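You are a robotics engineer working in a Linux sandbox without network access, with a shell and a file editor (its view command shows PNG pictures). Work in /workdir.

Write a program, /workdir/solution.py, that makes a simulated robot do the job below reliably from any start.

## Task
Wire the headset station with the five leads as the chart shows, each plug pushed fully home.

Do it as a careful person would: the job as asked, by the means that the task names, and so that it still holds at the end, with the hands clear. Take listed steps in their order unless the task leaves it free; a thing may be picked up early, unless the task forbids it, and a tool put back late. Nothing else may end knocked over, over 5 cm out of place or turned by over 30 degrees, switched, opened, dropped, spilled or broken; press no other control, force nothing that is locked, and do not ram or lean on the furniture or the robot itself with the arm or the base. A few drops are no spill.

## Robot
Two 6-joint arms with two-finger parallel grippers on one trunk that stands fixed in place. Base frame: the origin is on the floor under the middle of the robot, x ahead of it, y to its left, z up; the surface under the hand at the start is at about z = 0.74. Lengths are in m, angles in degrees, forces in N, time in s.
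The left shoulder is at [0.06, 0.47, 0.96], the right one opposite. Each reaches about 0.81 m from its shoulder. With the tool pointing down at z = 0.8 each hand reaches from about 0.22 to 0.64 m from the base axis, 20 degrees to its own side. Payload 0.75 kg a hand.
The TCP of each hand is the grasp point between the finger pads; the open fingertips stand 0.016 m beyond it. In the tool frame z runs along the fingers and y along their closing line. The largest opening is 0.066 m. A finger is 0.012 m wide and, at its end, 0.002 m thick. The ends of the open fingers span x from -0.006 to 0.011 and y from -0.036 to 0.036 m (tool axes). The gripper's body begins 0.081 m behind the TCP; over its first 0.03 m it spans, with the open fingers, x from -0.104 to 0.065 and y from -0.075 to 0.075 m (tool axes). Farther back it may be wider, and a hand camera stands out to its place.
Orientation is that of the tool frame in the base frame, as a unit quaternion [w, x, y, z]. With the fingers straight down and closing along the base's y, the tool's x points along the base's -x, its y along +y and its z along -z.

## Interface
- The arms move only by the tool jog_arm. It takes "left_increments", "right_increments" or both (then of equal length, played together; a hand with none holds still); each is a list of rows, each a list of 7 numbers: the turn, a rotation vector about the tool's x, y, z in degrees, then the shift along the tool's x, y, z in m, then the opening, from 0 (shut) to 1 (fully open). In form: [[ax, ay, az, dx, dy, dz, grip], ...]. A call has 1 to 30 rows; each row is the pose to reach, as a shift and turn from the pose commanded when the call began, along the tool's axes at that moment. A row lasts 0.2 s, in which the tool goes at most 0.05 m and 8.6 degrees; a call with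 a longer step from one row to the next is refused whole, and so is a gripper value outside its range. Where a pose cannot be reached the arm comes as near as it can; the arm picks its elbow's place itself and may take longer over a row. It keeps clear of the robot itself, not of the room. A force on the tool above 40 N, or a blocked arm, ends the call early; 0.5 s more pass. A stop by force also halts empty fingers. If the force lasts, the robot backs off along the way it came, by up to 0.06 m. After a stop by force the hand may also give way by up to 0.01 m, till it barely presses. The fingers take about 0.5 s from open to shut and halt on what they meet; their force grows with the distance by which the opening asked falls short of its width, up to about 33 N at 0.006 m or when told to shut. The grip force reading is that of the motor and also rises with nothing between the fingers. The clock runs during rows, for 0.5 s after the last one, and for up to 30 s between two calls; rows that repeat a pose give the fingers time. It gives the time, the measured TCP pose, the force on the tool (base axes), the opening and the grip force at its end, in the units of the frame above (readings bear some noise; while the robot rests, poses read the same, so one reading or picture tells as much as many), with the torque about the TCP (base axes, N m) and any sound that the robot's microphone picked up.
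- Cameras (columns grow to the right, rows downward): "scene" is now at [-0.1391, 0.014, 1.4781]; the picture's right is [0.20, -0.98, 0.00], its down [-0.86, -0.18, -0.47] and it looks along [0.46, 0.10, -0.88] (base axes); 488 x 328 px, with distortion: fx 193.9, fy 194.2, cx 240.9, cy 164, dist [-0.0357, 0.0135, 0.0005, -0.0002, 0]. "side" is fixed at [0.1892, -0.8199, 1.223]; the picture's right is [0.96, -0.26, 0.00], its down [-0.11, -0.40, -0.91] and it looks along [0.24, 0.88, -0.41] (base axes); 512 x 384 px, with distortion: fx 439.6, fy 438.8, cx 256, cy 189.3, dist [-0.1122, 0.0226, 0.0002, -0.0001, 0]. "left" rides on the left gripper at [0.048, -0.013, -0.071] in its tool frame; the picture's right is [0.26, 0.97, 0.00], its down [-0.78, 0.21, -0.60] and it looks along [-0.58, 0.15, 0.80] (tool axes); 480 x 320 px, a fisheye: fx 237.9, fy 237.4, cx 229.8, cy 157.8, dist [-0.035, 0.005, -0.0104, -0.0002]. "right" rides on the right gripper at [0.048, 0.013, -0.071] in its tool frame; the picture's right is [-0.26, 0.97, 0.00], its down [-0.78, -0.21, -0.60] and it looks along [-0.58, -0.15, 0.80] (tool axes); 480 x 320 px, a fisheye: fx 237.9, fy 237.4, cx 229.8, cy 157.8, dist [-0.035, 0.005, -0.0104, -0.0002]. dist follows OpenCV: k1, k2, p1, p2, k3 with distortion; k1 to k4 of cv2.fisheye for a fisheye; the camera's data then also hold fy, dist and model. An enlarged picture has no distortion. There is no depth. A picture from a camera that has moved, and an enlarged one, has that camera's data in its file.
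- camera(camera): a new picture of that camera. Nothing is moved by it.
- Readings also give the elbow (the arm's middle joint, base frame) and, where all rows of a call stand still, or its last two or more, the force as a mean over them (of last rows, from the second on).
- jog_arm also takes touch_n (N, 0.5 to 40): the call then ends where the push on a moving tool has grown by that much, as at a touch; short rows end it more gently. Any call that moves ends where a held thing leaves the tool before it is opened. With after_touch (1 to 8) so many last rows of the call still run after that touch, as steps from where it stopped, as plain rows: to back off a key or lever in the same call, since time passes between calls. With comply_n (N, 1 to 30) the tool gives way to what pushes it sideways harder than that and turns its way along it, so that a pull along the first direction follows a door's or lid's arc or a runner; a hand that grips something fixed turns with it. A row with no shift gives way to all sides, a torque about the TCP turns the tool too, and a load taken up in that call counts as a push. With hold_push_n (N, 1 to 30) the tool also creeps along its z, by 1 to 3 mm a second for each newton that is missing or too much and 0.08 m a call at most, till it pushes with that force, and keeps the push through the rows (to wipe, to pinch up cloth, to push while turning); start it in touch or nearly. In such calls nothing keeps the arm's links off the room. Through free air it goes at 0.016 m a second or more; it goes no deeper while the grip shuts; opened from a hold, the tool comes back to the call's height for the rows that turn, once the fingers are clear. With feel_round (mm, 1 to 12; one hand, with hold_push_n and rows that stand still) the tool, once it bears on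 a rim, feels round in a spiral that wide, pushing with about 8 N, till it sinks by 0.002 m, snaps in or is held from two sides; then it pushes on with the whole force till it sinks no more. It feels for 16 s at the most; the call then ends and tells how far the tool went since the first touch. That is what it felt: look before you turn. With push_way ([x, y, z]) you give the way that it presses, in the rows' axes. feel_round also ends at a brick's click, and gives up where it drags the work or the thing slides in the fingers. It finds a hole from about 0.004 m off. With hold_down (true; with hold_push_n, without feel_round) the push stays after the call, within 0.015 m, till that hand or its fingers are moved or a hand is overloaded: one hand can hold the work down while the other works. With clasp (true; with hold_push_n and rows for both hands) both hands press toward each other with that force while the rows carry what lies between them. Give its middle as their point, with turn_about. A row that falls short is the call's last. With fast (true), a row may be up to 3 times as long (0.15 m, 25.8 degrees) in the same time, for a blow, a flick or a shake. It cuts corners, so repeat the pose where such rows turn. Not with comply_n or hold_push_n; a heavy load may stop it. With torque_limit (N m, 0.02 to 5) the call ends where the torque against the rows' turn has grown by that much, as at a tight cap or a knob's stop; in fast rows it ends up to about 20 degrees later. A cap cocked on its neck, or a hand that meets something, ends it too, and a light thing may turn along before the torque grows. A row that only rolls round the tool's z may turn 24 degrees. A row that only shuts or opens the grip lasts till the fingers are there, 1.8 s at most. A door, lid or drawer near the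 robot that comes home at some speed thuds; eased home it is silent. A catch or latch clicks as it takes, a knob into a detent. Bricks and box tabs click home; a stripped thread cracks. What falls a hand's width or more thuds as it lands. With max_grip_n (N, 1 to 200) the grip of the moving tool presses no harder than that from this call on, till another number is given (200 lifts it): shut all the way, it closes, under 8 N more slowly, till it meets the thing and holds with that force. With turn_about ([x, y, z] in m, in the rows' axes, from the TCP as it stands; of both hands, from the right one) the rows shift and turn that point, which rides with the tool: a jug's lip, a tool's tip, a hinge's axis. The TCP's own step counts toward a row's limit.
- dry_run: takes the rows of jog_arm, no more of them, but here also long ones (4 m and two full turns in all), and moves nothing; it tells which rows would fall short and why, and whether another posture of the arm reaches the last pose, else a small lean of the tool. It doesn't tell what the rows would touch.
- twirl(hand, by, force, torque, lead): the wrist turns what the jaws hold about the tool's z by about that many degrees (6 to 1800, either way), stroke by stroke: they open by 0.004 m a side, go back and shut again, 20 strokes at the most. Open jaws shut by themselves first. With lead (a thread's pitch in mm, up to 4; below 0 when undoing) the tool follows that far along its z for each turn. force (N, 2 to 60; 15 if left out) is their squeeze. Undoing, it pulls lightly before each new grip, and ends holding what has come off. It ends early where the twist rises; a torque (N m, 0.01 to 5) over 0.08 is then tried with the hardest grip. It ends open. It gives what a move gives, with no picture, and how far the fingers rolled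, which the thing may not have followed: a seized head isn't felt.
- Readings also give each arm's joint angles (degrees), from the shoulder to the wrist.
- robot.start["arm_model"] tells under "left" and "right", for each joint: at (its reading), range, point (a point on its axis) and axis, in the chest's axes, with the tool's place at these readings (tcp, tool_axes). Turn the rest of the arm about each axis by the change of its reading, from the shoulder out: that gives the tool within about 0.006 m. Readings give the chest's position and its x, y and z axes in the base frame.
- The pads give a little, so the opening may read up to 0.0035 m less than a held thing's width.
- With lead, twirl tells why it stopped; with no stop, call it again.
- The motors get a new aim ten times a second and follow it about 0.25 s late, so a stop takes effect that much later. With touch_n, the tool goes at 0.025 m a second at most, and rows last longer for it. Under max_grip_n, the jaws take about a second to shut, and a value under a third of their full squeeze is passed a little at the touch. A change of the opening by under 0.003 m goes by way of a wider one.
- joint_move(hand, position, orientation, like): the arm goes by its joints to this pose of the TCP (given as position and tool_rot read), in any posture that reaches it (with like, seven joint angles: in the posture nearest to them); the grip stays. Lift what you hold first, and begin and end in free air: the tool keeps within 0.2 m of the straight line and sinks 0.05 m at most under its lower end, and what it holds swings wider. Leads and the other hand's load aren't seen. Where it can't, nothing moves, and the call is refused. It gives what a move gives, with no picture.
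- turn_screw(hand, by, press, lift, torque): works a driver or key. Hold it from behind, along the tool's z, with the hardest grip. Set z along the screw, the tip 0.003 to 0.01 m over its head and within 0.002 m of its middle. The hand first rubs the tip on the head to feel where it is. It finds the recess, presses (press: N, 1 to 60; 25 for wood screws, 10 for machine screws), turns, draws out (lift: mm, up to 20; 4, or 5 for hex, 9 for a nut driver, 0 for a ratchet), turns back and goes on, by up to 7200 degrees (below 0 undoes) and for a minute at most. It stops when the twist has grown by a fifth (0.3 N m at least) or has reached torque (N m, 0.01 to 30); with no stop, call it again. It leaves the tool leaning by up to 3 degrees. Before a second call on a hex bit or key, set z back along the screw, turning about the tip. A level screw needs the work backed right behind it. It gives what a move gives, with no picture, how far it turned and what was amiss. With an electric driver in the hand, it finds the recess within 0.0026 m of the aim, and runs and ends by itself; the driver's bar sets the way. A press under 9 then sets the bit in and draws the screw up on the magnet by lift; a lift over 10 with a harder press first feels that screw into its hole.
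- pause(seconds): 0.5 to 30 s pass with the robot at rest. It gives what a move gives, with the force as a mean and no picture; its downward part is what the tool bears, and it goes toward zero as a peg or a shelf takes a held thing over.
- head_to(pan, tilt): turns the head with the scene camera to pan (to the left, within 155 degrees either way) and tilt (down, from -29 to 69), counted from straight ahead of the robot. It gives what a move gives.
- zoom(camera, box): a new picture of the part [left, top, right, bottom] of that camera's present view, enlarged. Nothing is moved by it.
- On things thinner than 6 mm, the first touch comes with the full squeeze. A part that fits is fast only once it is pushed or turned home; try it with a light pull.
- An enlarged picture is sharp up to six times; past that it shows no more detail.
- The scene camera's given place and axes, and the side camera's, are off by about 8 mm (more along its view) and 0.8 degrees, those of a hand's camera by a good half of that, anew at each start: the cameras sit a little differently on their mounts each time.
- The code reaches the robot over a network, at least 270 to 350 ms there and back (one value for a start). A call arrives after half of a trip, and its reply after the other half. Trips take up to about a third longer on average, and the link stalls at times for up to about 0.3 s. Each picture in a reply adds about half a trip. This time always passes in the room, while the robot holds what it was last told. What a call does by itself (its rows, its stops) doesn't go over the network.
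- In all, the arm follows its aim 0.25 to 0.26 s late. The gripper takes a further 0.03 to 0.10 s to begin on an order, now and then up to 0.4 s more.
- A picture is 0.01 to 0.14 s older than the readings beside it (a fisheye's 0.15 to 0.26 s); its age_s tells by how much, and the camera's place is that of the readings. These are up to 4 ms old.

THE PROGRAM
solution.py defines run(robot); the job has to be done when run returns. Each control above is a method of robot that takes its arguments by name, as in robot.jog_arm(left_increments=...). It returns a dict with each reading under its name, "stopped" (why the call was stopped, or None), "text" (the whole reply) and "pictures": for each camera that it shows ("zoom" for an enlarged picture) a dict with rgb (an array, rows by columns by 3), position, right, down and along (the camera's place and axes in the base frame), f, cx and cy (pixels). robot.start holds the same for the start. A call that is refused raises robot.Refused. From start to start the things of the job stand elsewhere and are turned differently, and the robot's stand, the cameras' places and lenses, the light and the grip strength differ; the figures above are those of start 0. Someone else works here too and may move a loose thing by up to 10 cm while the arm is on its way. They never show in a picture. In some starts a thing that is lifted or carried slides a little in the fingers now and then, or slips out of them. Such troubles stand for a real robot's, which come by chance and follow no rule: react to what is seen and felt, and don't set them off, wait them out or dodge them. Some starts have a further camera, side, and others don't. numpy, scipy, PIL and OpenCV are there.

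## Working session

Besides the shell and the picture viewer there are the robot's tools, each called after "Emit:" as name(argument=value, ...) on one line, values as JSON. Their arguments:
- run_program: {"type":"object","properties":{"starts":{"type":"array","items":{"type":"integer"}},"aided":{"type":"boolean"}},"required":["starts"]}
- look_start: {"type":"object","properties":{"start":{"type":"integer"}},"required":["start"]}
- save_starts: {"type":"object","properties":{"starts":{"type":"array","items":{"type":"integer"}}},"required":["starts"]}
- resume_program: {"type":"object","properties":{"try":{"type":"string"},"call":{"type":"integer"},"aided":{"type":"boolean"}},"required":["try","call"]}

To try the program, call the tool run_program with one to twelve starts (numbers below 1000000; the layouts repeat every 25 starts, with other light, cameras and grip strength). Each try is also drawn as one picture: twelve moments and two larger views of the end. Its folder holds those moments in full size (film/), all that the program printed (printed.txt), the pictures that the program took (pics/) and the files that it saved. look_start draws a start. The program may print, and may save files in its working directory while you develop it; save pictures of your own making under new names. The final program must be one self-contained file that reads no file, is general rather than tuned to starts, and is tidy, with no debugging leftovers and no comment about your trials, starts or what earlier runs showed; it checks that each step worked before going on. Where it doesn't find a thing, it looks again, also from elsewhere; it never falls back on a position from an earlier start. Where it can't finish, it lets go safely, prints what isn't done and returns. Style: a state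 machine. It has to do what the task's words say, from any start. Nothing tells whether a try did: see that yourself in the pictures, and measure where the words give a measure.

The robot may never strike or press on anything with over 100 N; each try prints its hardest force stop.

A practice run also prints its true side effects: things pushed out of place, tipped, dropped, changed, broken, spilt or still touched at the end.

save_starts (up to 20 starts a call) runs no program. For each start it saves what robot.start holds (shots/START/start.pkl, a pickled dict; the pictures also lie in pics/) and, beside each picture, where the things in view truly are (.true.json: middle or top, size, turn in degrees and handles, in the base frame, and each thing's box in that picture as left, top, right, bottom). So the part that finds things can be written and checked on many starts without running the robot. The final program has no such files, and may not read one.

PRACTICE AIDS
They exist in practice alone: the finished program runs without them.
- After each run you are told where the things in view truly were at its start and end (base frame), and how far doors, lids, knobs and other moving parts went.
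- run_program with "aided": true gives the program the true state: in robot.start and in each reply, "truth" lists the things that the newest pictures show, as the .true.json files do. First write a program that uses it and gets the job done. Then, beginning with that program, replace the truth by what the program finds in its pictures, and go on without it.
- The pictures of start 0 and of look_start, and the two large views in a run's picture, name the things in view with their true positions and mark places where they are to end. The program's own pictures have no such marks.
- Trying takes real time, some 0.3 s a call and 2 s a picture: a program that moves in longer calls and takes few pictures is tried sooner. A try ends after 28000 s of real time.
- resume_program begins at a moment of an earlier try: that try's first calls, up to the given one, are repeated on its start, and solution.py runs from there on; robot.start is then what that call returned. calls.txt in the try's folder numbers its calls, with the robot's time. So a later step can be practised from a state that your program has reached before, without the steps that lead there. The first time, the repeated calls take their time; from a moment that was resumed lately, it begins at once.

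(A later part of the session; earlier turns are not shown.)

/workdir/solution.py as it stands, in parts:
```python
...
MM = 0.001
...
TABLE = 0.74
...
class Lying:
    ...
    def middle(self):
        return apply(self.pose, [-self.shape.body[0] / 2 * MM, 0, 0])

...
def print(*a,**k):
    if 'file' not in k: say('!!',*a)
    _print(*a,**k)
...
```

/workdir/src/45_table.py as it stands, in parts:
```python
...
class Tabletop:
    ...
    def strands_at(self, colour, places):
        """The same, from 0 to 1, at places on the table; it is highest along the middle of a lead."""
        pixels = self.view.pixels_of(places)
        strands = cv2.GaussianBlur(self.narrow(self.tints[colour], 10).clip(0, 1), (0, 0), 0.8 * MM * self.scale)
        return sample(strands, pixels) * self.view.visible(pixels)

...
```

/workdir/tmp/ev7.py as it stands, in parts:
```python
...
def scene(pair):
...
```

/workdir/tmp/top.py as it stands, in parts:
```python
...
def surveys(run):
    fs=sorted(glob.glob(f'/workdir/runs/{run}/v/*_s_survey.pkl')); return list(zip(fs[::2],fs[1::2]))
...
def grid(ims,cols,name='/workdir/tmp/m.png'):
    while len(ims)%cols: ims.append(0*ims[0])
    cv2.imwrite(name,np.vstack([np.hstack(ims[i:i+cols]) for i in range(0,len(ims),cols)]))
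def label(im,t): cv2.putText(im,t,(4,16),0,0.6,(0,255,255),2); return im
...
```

```bash
cd /workdir; cat src/40_plugs.py src/50_arm.py src/55_cameras.py src/90_run.py; cat tmp/top.py; cat mkexp.sh exp_std.py
```

```text
# ---------------------------------------------------------------------------------------------
# The plugs. A plug's frame lies in the middle of its body's front: x along the tip, y to the left
# ---------------------------------------------------------------------------------------------

BOOT = (9.0, 4.0, 2.8)    # the sleeve behind a plug: its length and its two radii, in mm


@dataclass(frozen=True)
class Plug:
    name: str
    body: tuple           # length, width, height in mm
    tip: tuple
    round: bool = False
    tipped: bool = False

    def shapes(self):
        """Itself and, unless it is round, what it is when it lies on its side."""
        on_side = [(length, height, width) for length, width, height in (self.body, self.tip)]
        return [self] if self.round else [self, Plug(self.name, *on_side, tipped=True)]


@dataclass
class Lying:
    """A loose plug: its shape as it lies, its pose in the base frame, and how well it was made out."""
    shape: Plug
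    pose: np.ndarray
    score: float

    @property
    def middle(self):
        return apply(self.pose, [-self.shape.body[0] / 2 * MM, 0, 0])

    def apart(self, other):
        return float(np.linalg.norm((self.middle - other.middle)[:2]))

    def overlaps(self, other):
        along, across, _ = apply(inverse(self.pose), other.middle) / MM
        length, width = self.shape.body[0], (self.shape.body[1] + other.shape.body[1]) / 2
        return abs(along + length / 2) < 0.8 * length and abs(across) < 0.75 * width


USB_A = Plug("USB-A", (32.1, 18, 9.8), (9, 12, 4.5))
USB_C = Plug("USB-C", (28, 13.6, 8.8), (7, 8.3, 2.6))
HDMI = Plug("HDMI", (32.4, 21, 11.2), (8.6, 14, 4.5))
RJ45 = Plug("RJ45", (27.9, 14.4, 12.8), (12.6, 11.7, 8))
BARREL = Plug("barrel", (30, 11.8, 11.8), (9, 5.5, 5.5), True)
STRETCH = Plug("stretch of a lead", (20, 4.4, 4.4), (2, 4, 4), True)


def lathed(profile):
    return np.vstack([np.insert(ring(radius, 24), 0, x, axis=1) for x, radius in profile]) * MM


@functools.cache
def plug_solids(plug):
    """A plug's body, tip and boot as convex solids."""
    length, width, _ = plug.body
    boot = lathed([(-length, BOOT[1]), (-length - BOOT[0], BOOT[2])])
    if plug.round:
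        body = lathed([(x, width / 2 - inset) for depth, inset in ((0, 1.1), (0.33, 0.33), (1.1, 0))
                       for x in (-depth, depth - length)])
        tip = lathed([(0, plug.tip[1] / 2), (plug.tip[0] - 1.5, plug.tip[1] / 2), (plug.tip[0], plug.tip[1] / 2 - 1)])
        return body, tip, boot
    radius, corners = 1.7, np.array(list(itertools.product((-1, 1), repeat=3)))
    octant = unit([point for point in itertools.product((0, 0.4, 1), repeat=3) if max(point) == 1])
    body = np.vstack([corner * (np.array(plug.body) / 2 - radius + radius * octant) for corner in corners])
    tip = np.array([[x, y * (plug.tip[1] / 2 - inset), z * (plug.tip[2] / 2 - inset)] for _, y, z in corners[:4]
                    for x, inset in ((0, 0), (plug.tip[0] - 1.8, 0), (plug.tip[0], 0.9))])
    return (body - [length / 2, 0, 0]) * MM, tip * MM, boot


@functools.cache
def plug_with_lead(plug):
    """The same, and the room in which the first stretch of its lead may lie."""
    end = -plug.body[0] - BOOT[0]
    return *plug_solids(plug), lathed([(end + 1, 3.2), (end - 8, 4), (end - 22, 5.5)])


def plug_edges(view, plug, placed):
    body, tip, boot, lead = plug_with_lead(plug)
    behind_boot = view.covered([apply(placed, boot)], 3)
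    on_body = view.covered([apply(placed, body)], 3)
    return Edges.join([outline(view, placed, body, view.hidden | behind_boot, 0),
                       outline(view, placed, tip, view.hidden | on_body, 0, 0.3),
                       outline(view, placed, boot, view.hidden | on_body | view.covered([apply(placed, lead)]), 0)])


def fit_plug(view, plug, start, expected, sigma, reach=3):
    """A plug's pose in a view, from a start within about reach mm of it."""
    middle = ahead(-plug.body[0] / 2)

    def model(placed):
        edges = plug_edges(view, plug, placed @ inverse(middle))
        edges.points = edges.points - middle[:3, 3]
        return edges

    reaches = np.array([reach, reach, 0.7 * reach, 1.5, 1.2, 0.9, 0.7, 0.5]) * MM
    fit = fit_edges(view, view.smooth, model, start @ middle, expected @ middle, sigma, reaches)
    return replace(fit, pose=fit.pose @ inverse(middle))


def best_fit(fits):
    return max(fits, key=lambda fit: fit.count * fit.share ** 2)


def squared(held):
    """A plug's pose in the tool frame once the pads have centred it and turned it square."""
    along = unit(held[:3, 0] * [1, 0, 1])
    return pose(held[:3, 3] * [1, 0, 1], np.stack([along, [0, 1, 0], np.cross(along, [0, 1, 0])], axis=1))


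def fit_held(view, plug, tool, held):
    """The pose in a view of a plug between the fingers, where it may have slid or swivelled; or None."""
    expected, sigma = tool @ squared(held), spread([3, 0.6, 2], [1, 6, 1])
    fit = fit_plug(view, plug, tool @ held, expected, sigma, 2)
    if fit.share < 0.85:
        middle = ahead(-plug.body[0] / 2)
        starts = [expected @ middle @ pose([x * MM, 0, z * MM], turn("y", pitch)) @ inverse(middle)
                  for x, z in ((0, 0), (4, 0), (-4, 0), (0, -3)) for pitch in (-12, 0, 12)]
        fit = best_fit([fit] + [fit_plug(view, plug, start, expected, 1.5 * sigma) for start in starts])
    return fit if fit.share > 0.6 and fit.count > 40 else None


def seated_gap(view, plug, home):
    """By how many mm a plug in a socket falls short of the front; None if no plug can be made out there."""
    starts = [home @ pose([-gap * MM, 0, 0], turn("z", yaw)) for gap in np.arange(0, plug.tip[0], 3) for yaw in (-7, 0, 7)]
    fit = best_fit(fit_plug(view, plug, start, start, spread([5, 1, 0.7], [2, 3, 3]), 2) for start in starts)
    return -(inverse(home) @ fit.pose)[0, 3] / MM if fit.share > 0.6 and fit.count > 40 and fit.contrast > FAINT else None


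# ---------------------------------------------------------------------------------------------
# Moving an arm whose joints are soft and stick
# ---------------------------------------------------------------------------------------------

ROW_SHIFT, ROW_TURN = 0.048, 8.3
LAG_DOUBT = np.array([0.07, 0.3, 0.16, 0.08, 0.12, 0.1])      # degrees
STIFFNESS = np.array([165, 250, 400, 42, 170, 10])            # N m per radian
BEYOND = np.array([20, 0.3, 15, 20, 3.5, 4.5])                # how far past its planned range a joint is commanded


def usual_lag(side, joints):
    """By how many degrees each joint trails its command: while its angle falls, and while it rises."""
    reach = np.linalg.norm((apply(forward(side, joints), [0, 0, -HAND_LENGTH]) - shoulder(side))[:2])
    return np.array([[-0.15, -5.2 * reach, -0.7, -0.18, -0.42, -0.28],
                     [0.15, 0.55 - 1.75 * reach, 0.15, 0.18, 0.15, 0.28]])


class Arm:
    """One arm. It learns how its joints trail their commands, and commands them ahead by that much."""

    def __init__(self, robot, side):
        self.robot, self.side = robot, side
        self.slant = np.eye(3)                # how the tool is truly turned against its reading
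        self.extra_lag = np.zeros((2, 6))
        self.lag_doubt = np.diag(np.tile(LAG_DOUBT, 2) ** 2)
        self.heard = []                       # the snaps and pops of latches, in their order
        self.read(robot.start)
        self.lose_command()
        self.opening = min(self.width, FULL_OPENING)

    @property
    def pose(self):
        return pose(self.reading[:3, 3], self.slant @ self.reading[:3, :3])

    def read(self, reply):
        joints = np.delete(np.array(reply[self.side + "_joint angles"], float), 2)
        slope = jacobian(self.side, joints)[:3]
        gain = slope.T @ np.linalg.inv(slope @ slope.T + np.eye(3) * (0.1 * MM / 0.05) ** 2)
        self.joints = joints + gain @ (reply[self.side + "_position"] - forward(self.side, joints)[:3, 3])
        self.reading = forward(self.side, self.joints)
        self.width = reply[self.side + "_width"]
        for told in reply["text"].splitlines():
            self.heard += re.findall("snap|pop", told) if "heard" in told else []

    def lose_command(self):
        """After a stop the arm stays where it is, on a command that is known only roughly."""
        self.command, self.adrift = forward(self.side, self.joints + self.lag(self.joints, 0)), True

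    def swing_to(self, goal):
        """Goes by the joints through free air. After it the command is known exactly."""
        x, y, z, w = Rotation.from_matrix(goal[:3, :3]).as_quat().tolist()
        reply = self.robot.joint_move(hand=self.side, position=goal[:3, 3].tolist(), orientation=[w, x, y, z],
                                      like=np.insert(backward(self.side, goal), 2, 0).tolist())
        self.read(reply)
        self.command, self.adrift = goal, False
        if reply["stopped"]:
            self.lose_command()

    def settle(self):
        """In free air, makes a command that was lost known again."""
        if self.adrift:
            with contextlib.suppress(self.robot.Refused):
                self.swing_to(up(3) @ self.command)

    def play(self, poses):
        """Commands these poses as they are, one a row. False if the arm was stopped or fell short."""
        rows = [row for last, goal in zip([self.command] + poses, poses) for row in line(last, goal, ROW_SHIFT, ROW_TURN)]
        for first in range(0, len(rows), 30):
            part = rows[first:first + 30]
            steps = [step_of(inverse(self.command) @ goal) for goal in part]
            grip = float(self.opening / FULL_OPENING)
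            increments = [[*np.degrees(step[3:]).tolist(), *step[:3].tolist(), grip] for step in steps]
            reply = self.robot.jog_arm(**{self.side + "_increments": increments})
            self.read(reply)
            self.command = part[-1]
            if reply["stopped"] or "out of reach" in reply["text"]:
                self.lose_command()
                return False
        return True

    def lag(self, joints, ways):
        """The lag of joints that fall (-1), rest (0) or rise (1)."""
        falling, rising = usual_lag(self.side, joints) + self.extra_lag
        return (falling + rising + ways * (rising - falling)) / 2

    def follow(self, path, free=True, bend=0.0):
        """Takes the tool itself through these poses. Free: it is to touch nothing. Bend: added to the joints' aims."""
        joints = [backward(self.side, pose(goal[:3, 3], self.slant.T @ goal[:3, :3])) for goal in path]
        joints = np.unwrap([self.joints] + joints, period=360, axis=0)
        steps = np.diff(joints, axis=0)
        ways = np.sign(steps) * (np.abs(steps) * len(path) > 0.03)
        aims = [there + self.lag(there, way) for there, way in zip(joints, [ways[0], *ways])]
        aims += [aims[-1]] * 2 + [joints[-1] + self.lag(joints[-1], 0)]
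        done = self.play([forward(self.side, np.clip(angles + bend, LOWEST - BEYOND, HIGHEST + BEYOND)) for angles in aims])
        travel = min(np.abs(steps[:, :3]).sum(axis=0).max() / 20, 1.0)
        self.lag_doubt += np.diag(np.tile(LAG_DOUBT, 2) * (0.12 + 0.5 * travel)) ** 2
        if done and free and not self.adrift:
            self.learn(joints[-1] - self.joints, ways[-1] * (ways[-1] * steps[-5:].sum(axis=0) > 0.06))
        return done

    def learn(self, short, ways):
        seen = np.hstack([np.diag(ways < 0), np.diag(ways > 0)]).astype(float)
        blur = np.linalg.pinv(jacobian(self.side, self.joints)) * spread(0.25, 0.05)
        noise = blur @ blur.T + np.diag(np.where(ways == 0, 2.0, 0.03) ** 2)
        gain = self.lag_doubt @ seen.T @ np.linalg.inv(seen @ self.lag_doubt @ seen.T + noise)
        self.extra_lag += np.clip((gain @ short).reshape(2, 6), -2.5 * LAG_DOUBT, 2.5 * LAG_DOUBT)
        self.extra_lag = np.clip(self.extra_lag, -4 * LAG_DOUBT, 4 * LAG_DOUBT)
        self.lag_doubt -= gain @ seen @ self.lag_doubt

    def move(self, goal, shift=0.02, free=True):
        return self.follow(line(self.pose, goal, shift), free)

    def press(self, goal, frame, newtons):
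        """Takes the tool toward the goal, with the joints bent so that it pushes along a frame's x axis alone."""
        force = newtons * frame[:3, 0]
        load = np.concatenate([force, np.cross((frame - self.pose)[:3, 3], force)])
        torques = np.degrees(jacobian(self.side, self.joints)).T @ load
        return self.follow(line(self.pose, goal, 0.002), False, np.degrees(torques / STIFFNESS))

    def travel(self, goal, height, shift=0.035):
        """Goes up to a height, across, and down to the goal. True if it came near."""
        def raised(tool):
            return pose([0, 0, max(height - tool[2, 3], 0)]) @ tool

        for _ in range(3):
            if self.adrift:
                self.move(raised(self.pose))
                self.settle()
            top, over = raised(self.pose), raised(goal)
            path = line(self.pose, top) + [top] if distance(self.pose, top) > 4 * MM else []
            path += sweep(self.side, top, over, shift)
            path += [over] + line(over, goal, 0.015) if distance(over, goal) > 4 * MM else []
            self.follow(path)
            if distance(self.pose, goal) < 12 * MM:
                return True
        return False

    def grip(self, opening, rows=3):
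        self.opening = min(max(opening, 0.0), FULL_OPENING)
        return self.play([self.command] * rows)


# ---------------------------------------------------------------------------------------------
# The cameras: on each hand, and on the head
# ---------------------------------------------------------------------------------------------

def enlarge(robot, camera, point, size):
    """A view round a point of a camera's own frame, so many pixels of its whole picture wide."""
    lens = robot.start["pictures"][camera]
    off_axis = math.atan2(math.hypot(*point[:2]), point[2])
    height, width = lens["rgb"].shape[:2]
    if camera in SIDE:
        radius, shape = off_axis * np.polyval([*lens["dist"][::-1], 1], off_axis ** 2), np.array([1, 1])
    else:
        radius = math.tan(off_axis) * np.polyval([*lens["dist"][1::-1], 1], math.tan(off_axis) ** 2)
        shape = np.array([1, height / width])
    half = shape * size / 2
    middle = np.clip([lens["cx"], lens["cy"]] + lens["f"] * radius * unit(point[:2]), half, [width, height] - half)
    return View(robot.zoom(camera=camera, box=[*(middle - half).tolist(), *(middle + half).tolist()])["pictures"]["zoom"])


class Hand(Arm):
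    """An arm with its camera."""

    def __init__(self, robot, side):
        super().__init__(robot, side)
        self.mount = inverse(self.pose) @ View(robot.start["pictures"][side]).pose
        self.slant_doubt, self.slant_joints = np.full(3, math.radians(4) ** 2), self.joints

    def look(self, point, size):
        """A view round a point of the base frame, with the fingers marked as hiding it."""
        view = enlarge(self.robot, self.side, apply(inverse(self.pose @ self.mount), point), size)
        view.pose = self.pose @ self.mount
        view.hidden = view.covered([apply(inverse(self.mount), part) for part in fingers(self.width)], view.f / 80)
        return view

    def set_square(self, fit, front):
        """Corrects the slant by a fit of a front, which is known to be turned like this one. Returns the fit's pose."""
        error = Rotation.from_matrix((front @ inverse(self.pose @ self.mount @ fit.pose))[:3, :3]).as_rotvec()
        self.slant_doubt += (0.04 * np.radians(np.abs(self.joints - self.slant_joints).max())) ** 2
        gain = self.slant_doubt / (self.slant_doubt + fit.sigma[3:] ** 2 + math.radians(0.5) ** 2)
        self.slant = Rotation.from_rotvec(gain * error).as_matrix() @ self.slant
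        self.slant_doubt, self.slant_joints = self.slant_doubt * (1 - gain), self.joints
        return self.pose @ self.mount @ fit.pose


class Head:
    """The scene camera, turned to the table."""

    def __init__(self, robot, pan, tilt):
        self.robot = robot
        robot.head_to(pan=pan, tilt=tilt)
        self.wide = enlarge(robot, "scene", [0, 0, 1], 300)
        self.pose = self.wide.pose

    def look(self, point, breadth):
        """A view round a point of the base frame that spans about that breadth there."""
        seen = apply(inverse(self.pose), point)
        view = enlarge(self.robot, "scene", seen, self.robot.start["pictures"]["scene"]["f"] * breadth / seen[2])
        view.pose = self.pose
        return view

    def align(self, believed, measured):
        """Turns the camera's pose so that what seemed to lie at one point lies at the other."""
        eye = self.pose[:3, 3]
        swing = Rotation.from_rotvec(np.cross(unit(believed - eye), unit(measured - eye)))
        self.pose = pose(eye, swing.as_matrix() @ self.pose[:3, :3])


def run(robot):
    Wiring(robot).run()
# top-down mosaic of a survey pair
import sys; sys.path.insert(0,'/workdir'); sys.path.insert(0,'/workdir/tmp')
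from dev import *
def surveys(run):
    fs=sorted(glob.glob(f'/workdir/runs/{run}/v/*_s_survey.pkl')); return list(zip(fs[::2],fs[1::2]))
def top(pair,k=1000,xr=(0.2,0.56),yr=(-0.5,0.55)):
    xs=np.arange(xr[1],xr[0],-1/k); ys=np.arange(yr[1],yr[0],-1/k); P=np.stack([*np.meshgrid(xs,ys,indexing='ij'),np.full((len(xs),len(ys)),TABLE+0.003)],-1)
    out=np.zeros(P.shape,np.uint8); best=np.full(P.shape[:2],1e9)
    for f in pair:
        v=review(f,loads(f)[0][1]); px=v.pixels_of(P); d=np.abs(px[...,0]-v.width/2)
        im=cv2.remap(bgr(v,1.3),px[...,0].astype(np.float32),px[...,1].astype(np.float32),cv2.INTER_CUBIC); m=d<best; out[m]=im[m]; best[m]=d[m]
    return out
def grid(ims,cols,name='/workdir/tmp/m.png'):
    while len(ims)%cols: ims.append(0*ims[0])
    cv2.imwrite(name,np.vstack([np.hstack(ims[i:i+cols]) for i in range(0,len(ims),cols)]))
def label(im,t): cv2.putText(im,t,(4,16),0,0.6,(0,255,255),2); return im
if __name__=='__main__':
    if sys.argv[1]=='first':
        ims=[]
        for n in map(int,sys.argv[2:]):
            run=sorted(glob.glob(f'/workdir/runs/02[13567]_start{n}'))[-1].split('/')[-1]
            ims.append(label(top(surveys(run)[0],760,yr=(-0.4,0.47)),str(n)))
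        grid(ims,3)
    else:
        S=surveys(sys.argv[1]); a,b=map(int,sys.argv[2:4]); yr=tuple(map(float,sys.argv[4:6])) or (-0.45,0.55); k=490/(yr[1]-yr[0])
        grid([label(top(p,k,yr=yr),p[0].split('/')[-1][:3]) for p in S[a:b]],4)
cat src/*.py xlib5.py exp.py > solution.py
def run(robot):
    W=Wiring(begin(robot)); traced(W,W.calibrate,lambda W,n:n=='survey' and sum(W.setbacks.values())>=14)
```

```bash
cd /workdir; cat src/*.py > solution.py; export OMP_NUM_THREADS=1 OPENBLAS_NUM_THREADS=1; python3 tmp/ev7.py '027_start2,027_start23,027_start0,02[1356]_start11,027_start24,02[1356]_start3' 2>&1 | tail -20
```

```text
027_start23 0 0.3s len [0.3, 0.34, 0.08, 0.33, 0.38]  white/black: black(298 133),white(272 116)
027_start2 0 0.3s len [0.33, 0.34, 0.34, 0.35, 0.38]  red/yellow: yellow(402 -232),red(355 -255) white/black: black(289 31),white(258 24)
027_start0 0 0.3s len [0.3, 0.34, 0.32, 0.34, 0.06] 
025_start11 0 0.4s len [0.33, 0.34, 0.06, 0.07, 0.82] 
027_start24 0 0.3s len [0.34, 0.31, 0.33, 0.35, 0.39]  white/black: white(325 56),black(278 73)
021_start3 0 0.3s len [0.34, 0.35, 0.33, 0.31, 0.39]  yellow/white: yellow(285 71),yellow(247 62)
```

Emit:
run_program(starts=[26])

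```text
start 26: the program ran to its end; ended at 1012 s after 403 calls; force stops 0; side effects: none; picture: runs/028_start26/film.png
truly, at the start (base frame, m): white lead middle [0.409, 0.163, 0.743]; white plug middle [0.511, 0.162, 0.744], turned -104.0 degrees; white plug middle [0.503, 0.114, 0.745], turned -104.0 degrees; red lead middle [0.32, -0.145, 0.743]; red plug middle [0.425, -0.141, 0.746], turned -101.0 degrees; red plug middle [0.416, -0.188, 0.746], turned -101.0 degrees; black lead middle [0.364, 0.277, 0.743]; black plug middle [0.483, 0.286, 0.745], turned -97.0 degrees; black plug middle [0.477, 0.239, 0.745], turned -97.0 degrees; blue lead middle [0.403, 0.463, 0.743]; blue plug middle [0.508, 0.464, 0.745], turned -103.0 degrees; blue plug middle [0.497, 0.417, 0.745], turned -103.0 degrees; yellow lead middle [0.327, 0.018, 0.743]; yellow plug middle [0.419, 0.068, 0.746], turned -75.0 degrees; yellow plug middle [0.432, 0.021, 0.746], turned -75.0 degrees
truly, at the end (base frame, m): white lead middle [0.42, 0.395, 0.756]; white plug middle [0.519, 0.454, 0.768], turned -85.0 degrees; white plug middle [0.518, 0.341, 0.769], turned -90.0 degrees; red lead middle [0.429, 0.238, 0.759]; red plug middle [0.52, 0.19, 0.769], turned -91.0 degrees; red plug middle [0.52, 0.289, 0.768], turned -89.0 degrees; black lead middle [0.413, 0.041, 0.755]; black plug middle [0.519, 0.14, 0.768], turned -89.0 degrees; black plug middle [0.519, -0.06, 0.768], turned -91.0 degrees; blue lead middle [0.418, 0.045, 0.757]; blue plug middle [0.519, 0.091, 0.769], turned -90.0 degrees; blue plug middle [0.518, -0.007, 0.769], turned -92.0 degrees; yellow lead middle [0.423, -0.172, 0.755]; yellow plug middle [0.522, -0.112, 0.768], turned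 -90.0 degrees; yellow plug middle [0.523, -0.23, 0.768], turned -90.0 degrees
```

View /workdir/tmp/m.png

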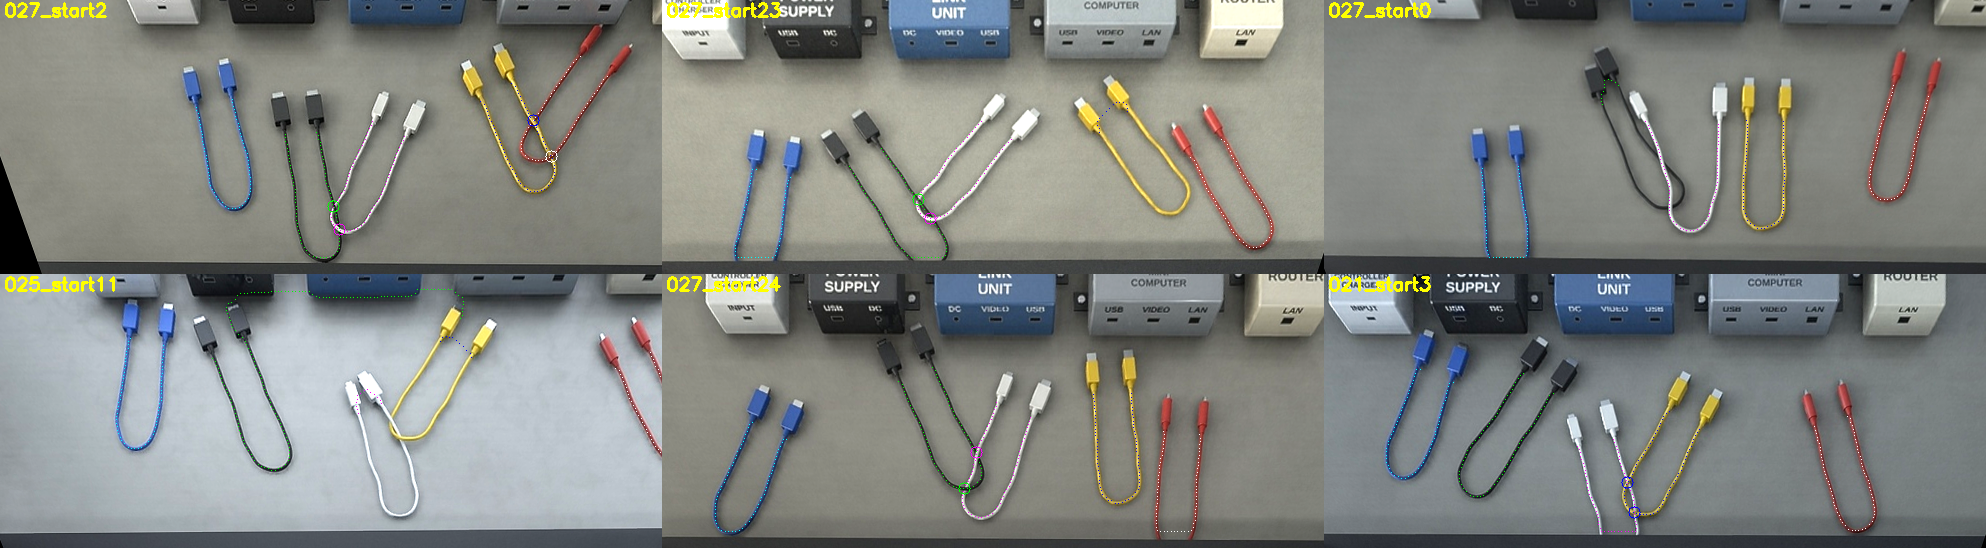

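```bash
cd /workdir; cp solution.py tmp/solution_028.py
cat > tmp/d1.py <<'E'
import sys; sys.path.insert(0,'/workdir/tmp')
from ev7 import *
ims=[]
for run in ('027_start23','025_start11'):
    pair=surveys(run)[0]; W,tabs,loose=scene(pair)
    for s,l in loose.items(): print(run,s,l.middle.round(3),round(l.score,2),l.shape.name,l.shape.tipped)
    grid_=np.meshgrid(np.arange(0.56,0.2,-1/760),np.arange(0.47,-0.4,-1/760),TABLE+3*MM,indexing='ij'); P=np.concatenate(grid_,axis=2)
    for c in ('yellow','white','black'):
        pl=np.max([t.strands_at(c,P) for t in tabs],axis=0)
        ims.append(label(cv2.cvtColor((pl*255).astype(np.uint8),cv2.COLOR_GRAY2BGR),run+c))
grid(ims,3)
E
python3 tmp/d1.py
```

```text
027_start23 white lead, charger INPUT [0.42 0.04 0.74] 0.89 USB-C False
027_start23 white lead, power supply USB [ 0.4  -0.01  0.74] 0.83 USB-A False
027_start23 yellow lead, mini computer LAN [ 0.4  -0.09  0.75] 0.71 RJ45 False
027_start23 yellow lead, router LAN [ 0.43 -0.13  0.75] 0.77 RJ45 False
027_start23 black lead, link unit VIDEO [0.36 0.24 0.75] 0.93 HDMI False
027_start23 black lead, mini computer VIDEO [0.39 0.2  0.75] 0.94 HDMI False
027_start23 red lead, power supply DC [ 0.37 -0.21  0.75] 0.99 barrel False
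027_start23 red lead, link unit DC [ 0.4  -0.25  0.75] 0.99 barrel False
027_start23 blue lead, link unit USB [0.36 0.34 0.74] 1.0 USB-A False
027_start23 blue lead, mini computer USB [0.35 0.3  0.74] 1.0 USB-A False
025_start11 white lead, charger INPUT [0.4  0.01 0.74] 0.98 USB-C False
025_start11 white lead, power supply USB [ 0.41 -0.02  0.75] 0.68 USB-A True
025_start11 yellow lead, mini computer LAN [ 0.49 -0.12  0.75] 0.77 RJ45 False
025_start11 yellow lead, router LAN [ 0.47 -0.16  0.75] 0.82 RJ45 False
025_start11 black lead, link unit VIDEO [0.47 0.2  0.75] 0.97 HDMI False
025_start11 black lead, mini computer VIDEO [ 0.52 -0.15  0.75] 0.77 HDMI False
025_start11 red lead, power supply DC [ 0.46 -0.33  0.75] 0.96 barrel False
025_start11 red lead, link unit DC [ 0.48 -0.37  0.75] 0.93 barrel False
025_start11 blue lead, link unit USB [0.5  0.3  0.74] 1.0 USB-A False
025_start11 blue lead, mini computer USB [0.49 0.25 0.74] 1.0 USB-A False
```

View /workdir/tmp/m.png

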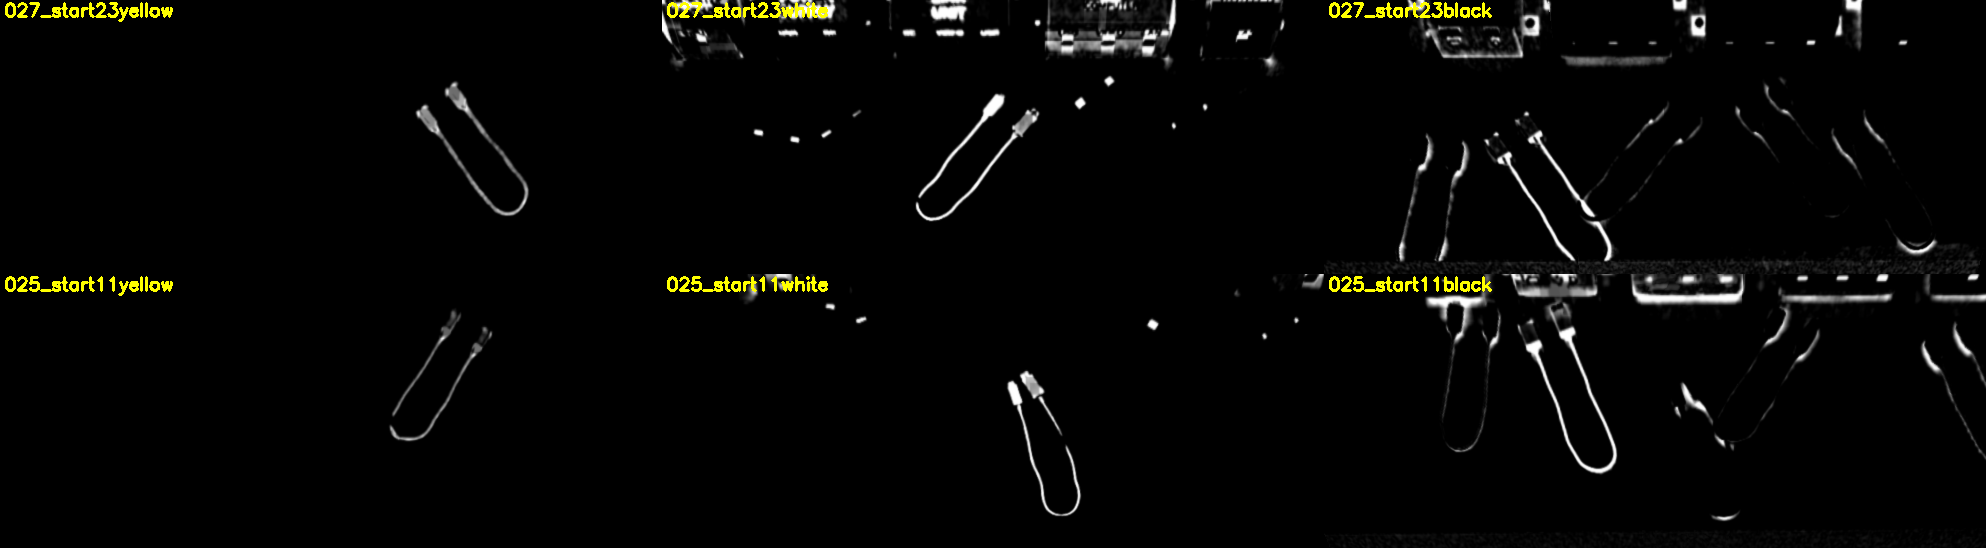

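```bash
cd /workdir; cp -r src tmp/src_028; cat src/10_geometry.py | head -82; cat xlib5.py
```

```text
# ---------------------------------------------------------------------------------------------
# Poses: 4 x 4 matrices, lengths in metres
# ---------------------------------------------------------------------------------------------

def pose(position=(0, 0, 0), rotation=np.eye(3)):
    """One pose, or an array of them."""
    matrix = np.zeros(np.broadcast_shapes(np.shape(position)[:-1], np.shape(rotation)[:-2]) + (4, 4))
    matrix[..., :3, :3], matrix[..., :3, 3], matrix[..., 3, 3] = rotation, position, 1
    return matrix


def turn(axes, *degrees):
    """A rotation about the named axes, each turned along with those before it; or an array of them."""
    matrix = np.eye(3)
    for axis, angle in zip(axes, map(np.radians, degrees)):
        still, a, b = {"x": (0, 1, 2), "y": (1, 2, 0), "z": (2, 0, 1)}[axis]
        single = np.zeros(np.shape(angle) + (3, 3))
        single[..., still, still] = 1
        single[..., a, a] = single[..., b, b] = np.cos(angle)
        single[..., a, b], single[..., b, a] = -np.sin(angle), np.sin(angle)
        matrix = matrix @ single
    return matrix


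def ahead(millimetres):
    return pose([millimetres * MM, 0, 0])


def up(millimetres):
    return pose([0, 0, millimetres * MM])


def inverse(matrix):
    return pose(-matrix[:3, :3].T @ matrix[:3, 3], matrix[:3, :3].T)


def apply(matrix, points):
    if matrix.ndim == 3:
        return points @ matrix[:, :3, :3].transpose(0, 2, 1) + matrix[:, None, :3, 3]
    return np.asarray(points, float) @ matrix[:3, :3].T + matrix[:3, 3]


def step_of(matrix):
    """A pose as six numbers: its shift, then its rotation vector in radians."""
    return np.concatenate([matrix[:3, 3], Rotation.from_matrix(matrix[:3, :3]).as_rotvec()])


def pose_of(step):
    return pose(step[:3], Rotation.from_rotvec(step[3:]).as_matrix())


def unit(vectors):
    vectors = np.asarray(vectors, float)
    return vectors / np.maximum(np.linalg.norm(vectors, axis=-1, keepdims=True), 1e-12)


def heading(matrix):
    """The direction of a pose's x axis seen from above, in degrees."""
    return math.degrees(math.atan2(matrix[1, 0], matrix[0, 0]))


def levelled(matrix):
    return pose(matrix[:3, 3], turn("z", heading(matrix)))


def distance(one, other):
    return float(np.linalg.norm(one[:3, 3] - other[:3, 3]))


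def box(xs, ys, zs):
    return np.array(list(itertools.product(xs, ys, zs)), float)


def wrapped(degrees):
    return (degrees + 180.0) % 360.0 - 180.0


def spread(millimetres, degrees):
    """Standard deviations of a pose step, from shifts in mm and turns in degrees."""
    return np.concatenate([np.broadcast_to(millimetres, 3) * MM, np.radians(np.broadcast_to(degrees, 3))])




# ======================= dev logging =======================
import pickle, os, time, sys
np.set_printoptions(precision=1,suppress=True,linewidth=200)
def six(T): return step_of(T)/spread(1,1)
def say(*a):
    with open('out.txt','a') as f: print(*a,file=f)
_print=print
def print(*a,**k):
    if 'file' not in k: say('!!',*a)
    _print(*a,**k)
G={}
class Spy:
    def __init__(s,robot): s.r=robot; s.start=robot.start; s.Refused=robot.Refused; s.n=0; s.calls=0; s.truth=robot.start.get('truth'); s.last=robot.start; s.tag=''; s.fn=None
    def __getattr__(s,name):
        f=getattr(s.r,name)
        def call(**kw):
            r=f(**kw); s.calls+=1
            if name=='zoom':
                s.n+=1; os.makedirs('v',exist_ok=True); s.truth=r.get('truth'); s.fn=f'v/{s.n:03d}_{kw["camera"][0]}_{s.tag}'; s.pic=r['pictures']['zoom']
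                cv2.imwrite(s.fn+'.jpg',s.pic['rgb'][:,:,::-1],[1,96]); G['over']=None
            elif 'left_position' in r: s.last=r
            ex=[l for l in r['text'].split('\n') if 'heard' in l or 'reach' in l or 'stop' in l and not l.startswith('stops so')]
            if ex or r.get('stopped'): say('   >>',s.calls,name,r.get('stopped'),ex)
            return r
        return call
def overlay(view,P,col):
    R=G['R']
    if G.get('over') is None: G['over']=np.clip(view.rgb*1.4,0,255).astype(np.uint8)[...,::-1].copy()
    for u,w in view.project(P):
        if abs(u)<5000 and abs(w)<5000: cv2.circle(G['over'],(int(u*16),int(w*16)),8,col,-1,cv2.LINE_AA,4)
    cv2.imwrite(R.fn+'_o.jpg',G['over'],[1,92])
def keep(name,view,*args):
    v={k:x for k,x in vars(view).items() if k not in('rgb','smooth','grey','hidden')}; v['hidden']=np.packbits(view.hidden>0)
    with open(G['R'].fn+'.pkl','ab') as f: pickle.dump((name,v,[getattr(a,'name',getattr(a,'label',a)) for a in args],G['R'].truth),f)
def wrap(name,after):
    f=globals()[name]
    def g(*a,**k):
        r=f(*a,**k)
        try: after(r,*a,**k)
        except Exception as e: say('logfail',name,repr(e))
        return r
    globals()[name]=g
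def _face(r,view,device,port,starts,expected,sigma):
    keep('face',view,device,port,expected,sigma); at=pose([0,port.y*MM,0])
    say('     face',G['R'].n,device.name,port.label,'%.2f'%r.share,r.count,'d',six(inverse(expected@at)@r.pose@at),'sg',r.sigma/spread(1,1),'at',six(view.pose@r.pose@at)); overlay(view,apply(r.pose,face_edges(device).points[::2]),(0,255,0))
wrap('fit_round_port',_face)
def _best(r,fits): G['best']=r
wrap('best_fit',_best)
def _pl(r,*a): G['best']=r
wrap('fit_plug',_pl)
def near_truth(plug,P):
    T=[t for t in (G['R'].truth or []) if 'plug' in t['name']]
    if not T: return ''
    m=apply(P,[(plug.tip[0]-BOOT[0]-plug.body[0])/2*MM,0,0]); t=min(T,key=lambda t:np.linalg.norm(m-t['centre']))
    return f"true {t['name']} d{(m-t['centre'])/MM} yaw {wrapped(heading(P)-t['yaw']-90):.0f} tilt {t['tilt']}"
def _see_lying(f):
    def g(W,shapes,size,within):
        G['meas']=[]; thought=W.lying; t=f(W,shapes,size,within); R=G['R']; view=G['table'].view
        keep('lying2',view,W.socket.colour,[(x.name,x.tipped) for x in shapes],(thought.shape.name,thought.shape.tipped,thought.pose),within)
        l=W.lying
        say('     lying',R.n,'OK' if t else 'NO',l.shape.name+'*'*l.shape.tipped,'%.2f'%l.score,six(l.pose),near_truth(l.shape,l.pose),'|',' '.join('%s%s:%.2f>%.2f'%(m.shape.name,'*'*m.shape.tipped,a.score,m.score) for a,m in G['meas']))
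        for m in ([l] if t else [m for _,m in G['meas']]):
            P=inverse(view.pose)@m.pose; overlay(view,apply(P,plug_edges(view,m.shape,P).points),(255,0,255) if t else (0,0,255))
        return t
    return g
Wiring.see_lying=_see_lying(Wiring.see_lying)
_measure=Tabletop.measure
def measure(s,colour,guesses,rank):
    r=_measure(s,colour,guesses,rank); G['meas'].append((max(guesses,key=lambda g:g.score),r)); return r
Tabletop.measure=measure
_tinit=Tabletop.__init__
def tinit(s,view,station,nearest):
    _tinit(s,view,station,nearest); G['table']=s; s.fn=G['R'].fn
    keep('table',view,{d.name:f for d,f in station.fronts.items()},[CHART.index(k) for k in station.filled],nearest)
Tabletop.__init__=tinit
_loose=Wiring.loose_plugs
def loose_plugs(W,colour):
    r=_loose(W,colour); say('     loose',colour,' '.join('%s%s(%.0f %.0f %.0f %.2f)'%(l.shape.name,'*'*l.shape.tipped,*l.middle[:2]/MM,heading(l.pose),l.score) for l in r.values())); return r
Wiring.loose_plugs=loose_plugs
_order=Planner.lead_order
def lead_order(s,colours,loose):
    r=_order(s,colours,loose); say('     order',r); return r
Planner.lead_order=lead_order
_tip=Wiring.tip
def tip(W):
    r=_tip(W)
    if G['R'].tag=='push' and G.get('lasttip')!=G['R'].calls: say('       tip',G['R'].calls,r,'F',np.array(G['R'].last[W.hand.side+'_wrist_force'])); G['lasttip']=G['R'].calls
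    return r
Wiring.tip=tip
def _held(r,view,plug,tool,held):
    f=G['best']; keep('held',view,plug,tool,held); say('     held',G['R'].n,plug.name,'%.2f'%f.share,f.count,'d',six(inverse(tool@held)@f.pose),'sg',f.sigma/spread(1,1),'OK' if r is not None else 'NO'); overlay(view,apply(f.pose,plug_edges(view,plug,f.pose).points),(255,0,255))
wrap('fit_held',_held)
def _gap(r,view,plug,home):
    f=G['best']; keep('gap',view,plug,home); say('     gap',G['R'].n,plug.name,'%.2f'%f.share,f.count,six(inverse(home)@f.pose),r); overlay(view,apply(f.pose,plug_edges(view,plug,f.pose).points),(255,0,255))
wrap('seated_gap',_gap)
wrap('fit_mount',lambda r,view,told,width: say('     mount',None if r is None else (r-told)[:3,3]/MM))
wrap('finger_gaps',lambda r,t,*a: say('     gaps',np.round(r,2).tolist()) if G['R'].tag=='grasp' else None)
_follow=Arm.follow
def follow(s,path,free=True,bend=0.0):
    d=_follow(s,path,free,bend)
    if G['R'].tag in G.get('verbose',('grasp','put_down','take_out','tug')): say('       move',G['R'].calls,s.side[0],'err',(s.pose-path[-1])[:3,3]/MM,six(inverse(path[-1])@s.pose)[3:],'F',np.array(G['R'].last[s.side+'_wrist_force']),'w %.1f'%(s.width/MM))
    return d
Arm.follow=follow
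def snapshot(W,name):
    def strip(o): return {k:v for k,v in vars(o).items() if k not in('robot','hands','head','tables','wide')}
    def enc(x):
        if isinstance(x,Socket): return ('#S',CHART.index(x))
        if isinstance(x,Device): return ('#D',x.name)
        if isinstance(x,Plug): return ('#P',x.name,x.tipped)
        if isinstance(x,Planner): return ('#O','Planner',enc(dict(failed=x.failed,refused=x.refused,tables=[])))
        if isinstance(x,(Station,Plan,Hold,Lying)): return ('#O',type(x).__name__,enc(vars(x)))
        if isinstance(x,dict): return ('#d',type(x).__name__,[(enc(k),enc(v)) for k,v in x.items()])
        if isinstance(x,(list,tuple,set)): return ('#l',type(x).__name__,[enc(v) for v in x])
        return x
    os.makedirs('s',exist_ok=True)
    pickle.dump(dict(W=enc(strip(W)),H={h:enc(strip(a)) for h,a in W.hands.items()},head=None if W.head is None else W.head.pose,calls=W.robot.calls,n=W.robot.n,state=name),open(f's/{W.robot.calls}.pkl','wb'))
def dec(x):
    if not(isinstance(x,tuple) and x and isinstance(x[0],str) and x[0][:1]=='#'): return x
    if x[0]=='#S': return CHART[x[1]]
    if x[0]=='#D': return DEVICES[x[1]]
    if x[0]=='#P': return {p.name:p for p in(USB_A,USB_C,HDMI,RJ45,BARREL)}[x[1]].shapes()[x[2]]
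    if x[0]=='#O': o=object.__new__(globals()[x[1]]); o.__dict__.update(dec(x[2])); return o
    if x[0]=='#d': return {'dict':dict,'Counter':Counter}[x[1]]({dec(k):dec(v) for k,v in x[2]})
    return {'list':list,'tuple':tuple,'set':set}[x[1]](dec(v) for v in x[2])
def restore(R,f,cls=None):
    d=pickle.load(open(f,'rb')); s0=pickle.load(open(os.path.dirname(f)+'/start.pkl','rb')); R.start=s0
    W=(cls or Wiring)(R); W.__dict__.update(dec(d['W']))
    for h in SIDE: W.hands[h].__dict__.update(dec(d['H'][h]))
    if W.planner: W.planner.station=W.station
    if d['head'] is not None: W.head=Head.__new__(Head); W.head.robot=R; W.head.pose=d['head']
    R.calls=d['calls']; R.n=d['n']; return W,getattr(W,d['state'])
def traced(W,state,stop=lambda W,name:False):
    R=W.robot; t0=time.time(); os.makedirs('s',exist_ok=True); pickle.dump(R.start,open('s/start.pkl','wb'))
    while state is not None:
        name=state.__name__; R.tag=name; snapshot(W,name)
        if stop(W,name): break
        info=''
        if name in('sight_socket','grasp'): info=f"{W.socket} {W.plan.hold} cost {W.plan.cost:.2f} spot {None if W.plan.spot is None else W.plan.spot[:2,3]/MM} lying {W.lying.pose[:3,3]/MM} {heading(W.lying.pose):.0f}{' TIPPED'*W.lying.shape.tipped}{' WAY '+W.make_way[0] if W.make_way else ''}"
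        say(f'[{R.calls} t{R.last["clock"]:.0f} r{time.time()-t0:.0f}]',name,info)
        try: state=state()
        except Exception:
            import traceback; say('!! CRASH',traceback.format_exc()); raise
    say('END',R.calls,R.last['clock'],time.time()-t0)
def begin(robot):
    R=G['R']=Spy(robot); return R
_play=Arm.play
def play(s,poses):
    d=_play(s,poses); r=G['R'].last
    with open('moves.pkl','ab') as f: pickle.dump(dict(call=G['R'].calls,tag=G['R'].tag,side=s.side,ok=d,cmd=backward(s.side,s.command),q=s.joints,F=r[s.side+'_wrist_force'],M=r[s.side+'_moment'],mean=r.get(s.side+'_mean force')),f)
    return d
Arm.play=play

_str=Tabletop.stretches
def stretches(s,colour):
    r=_str(s,colour); say('     stretches',len(r),' '.join('(%.0f %.0f %.0f %.2f)'%(*l.middle[:2]/MM,heading(l.pose),l.score) for l in r[:6]))
    if s is G['table']:
        for l in r: overlay(s.view,apply(inverse(s.view.pose)@l.pose,box(range(-20,1,2),[0],[0])*MM),(0,int(255*l.score),255))
    return r
Tabletop.stretches=stretches
_tg=Planner.tugging
def tugging(s,socket,lying):
    r=_tg(s,socket,lying); say('     tugging',None if r is None else (r[0].middle/MM,heading(r[0].pose),r[1])); return r
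Planner.tugging=tugging
```

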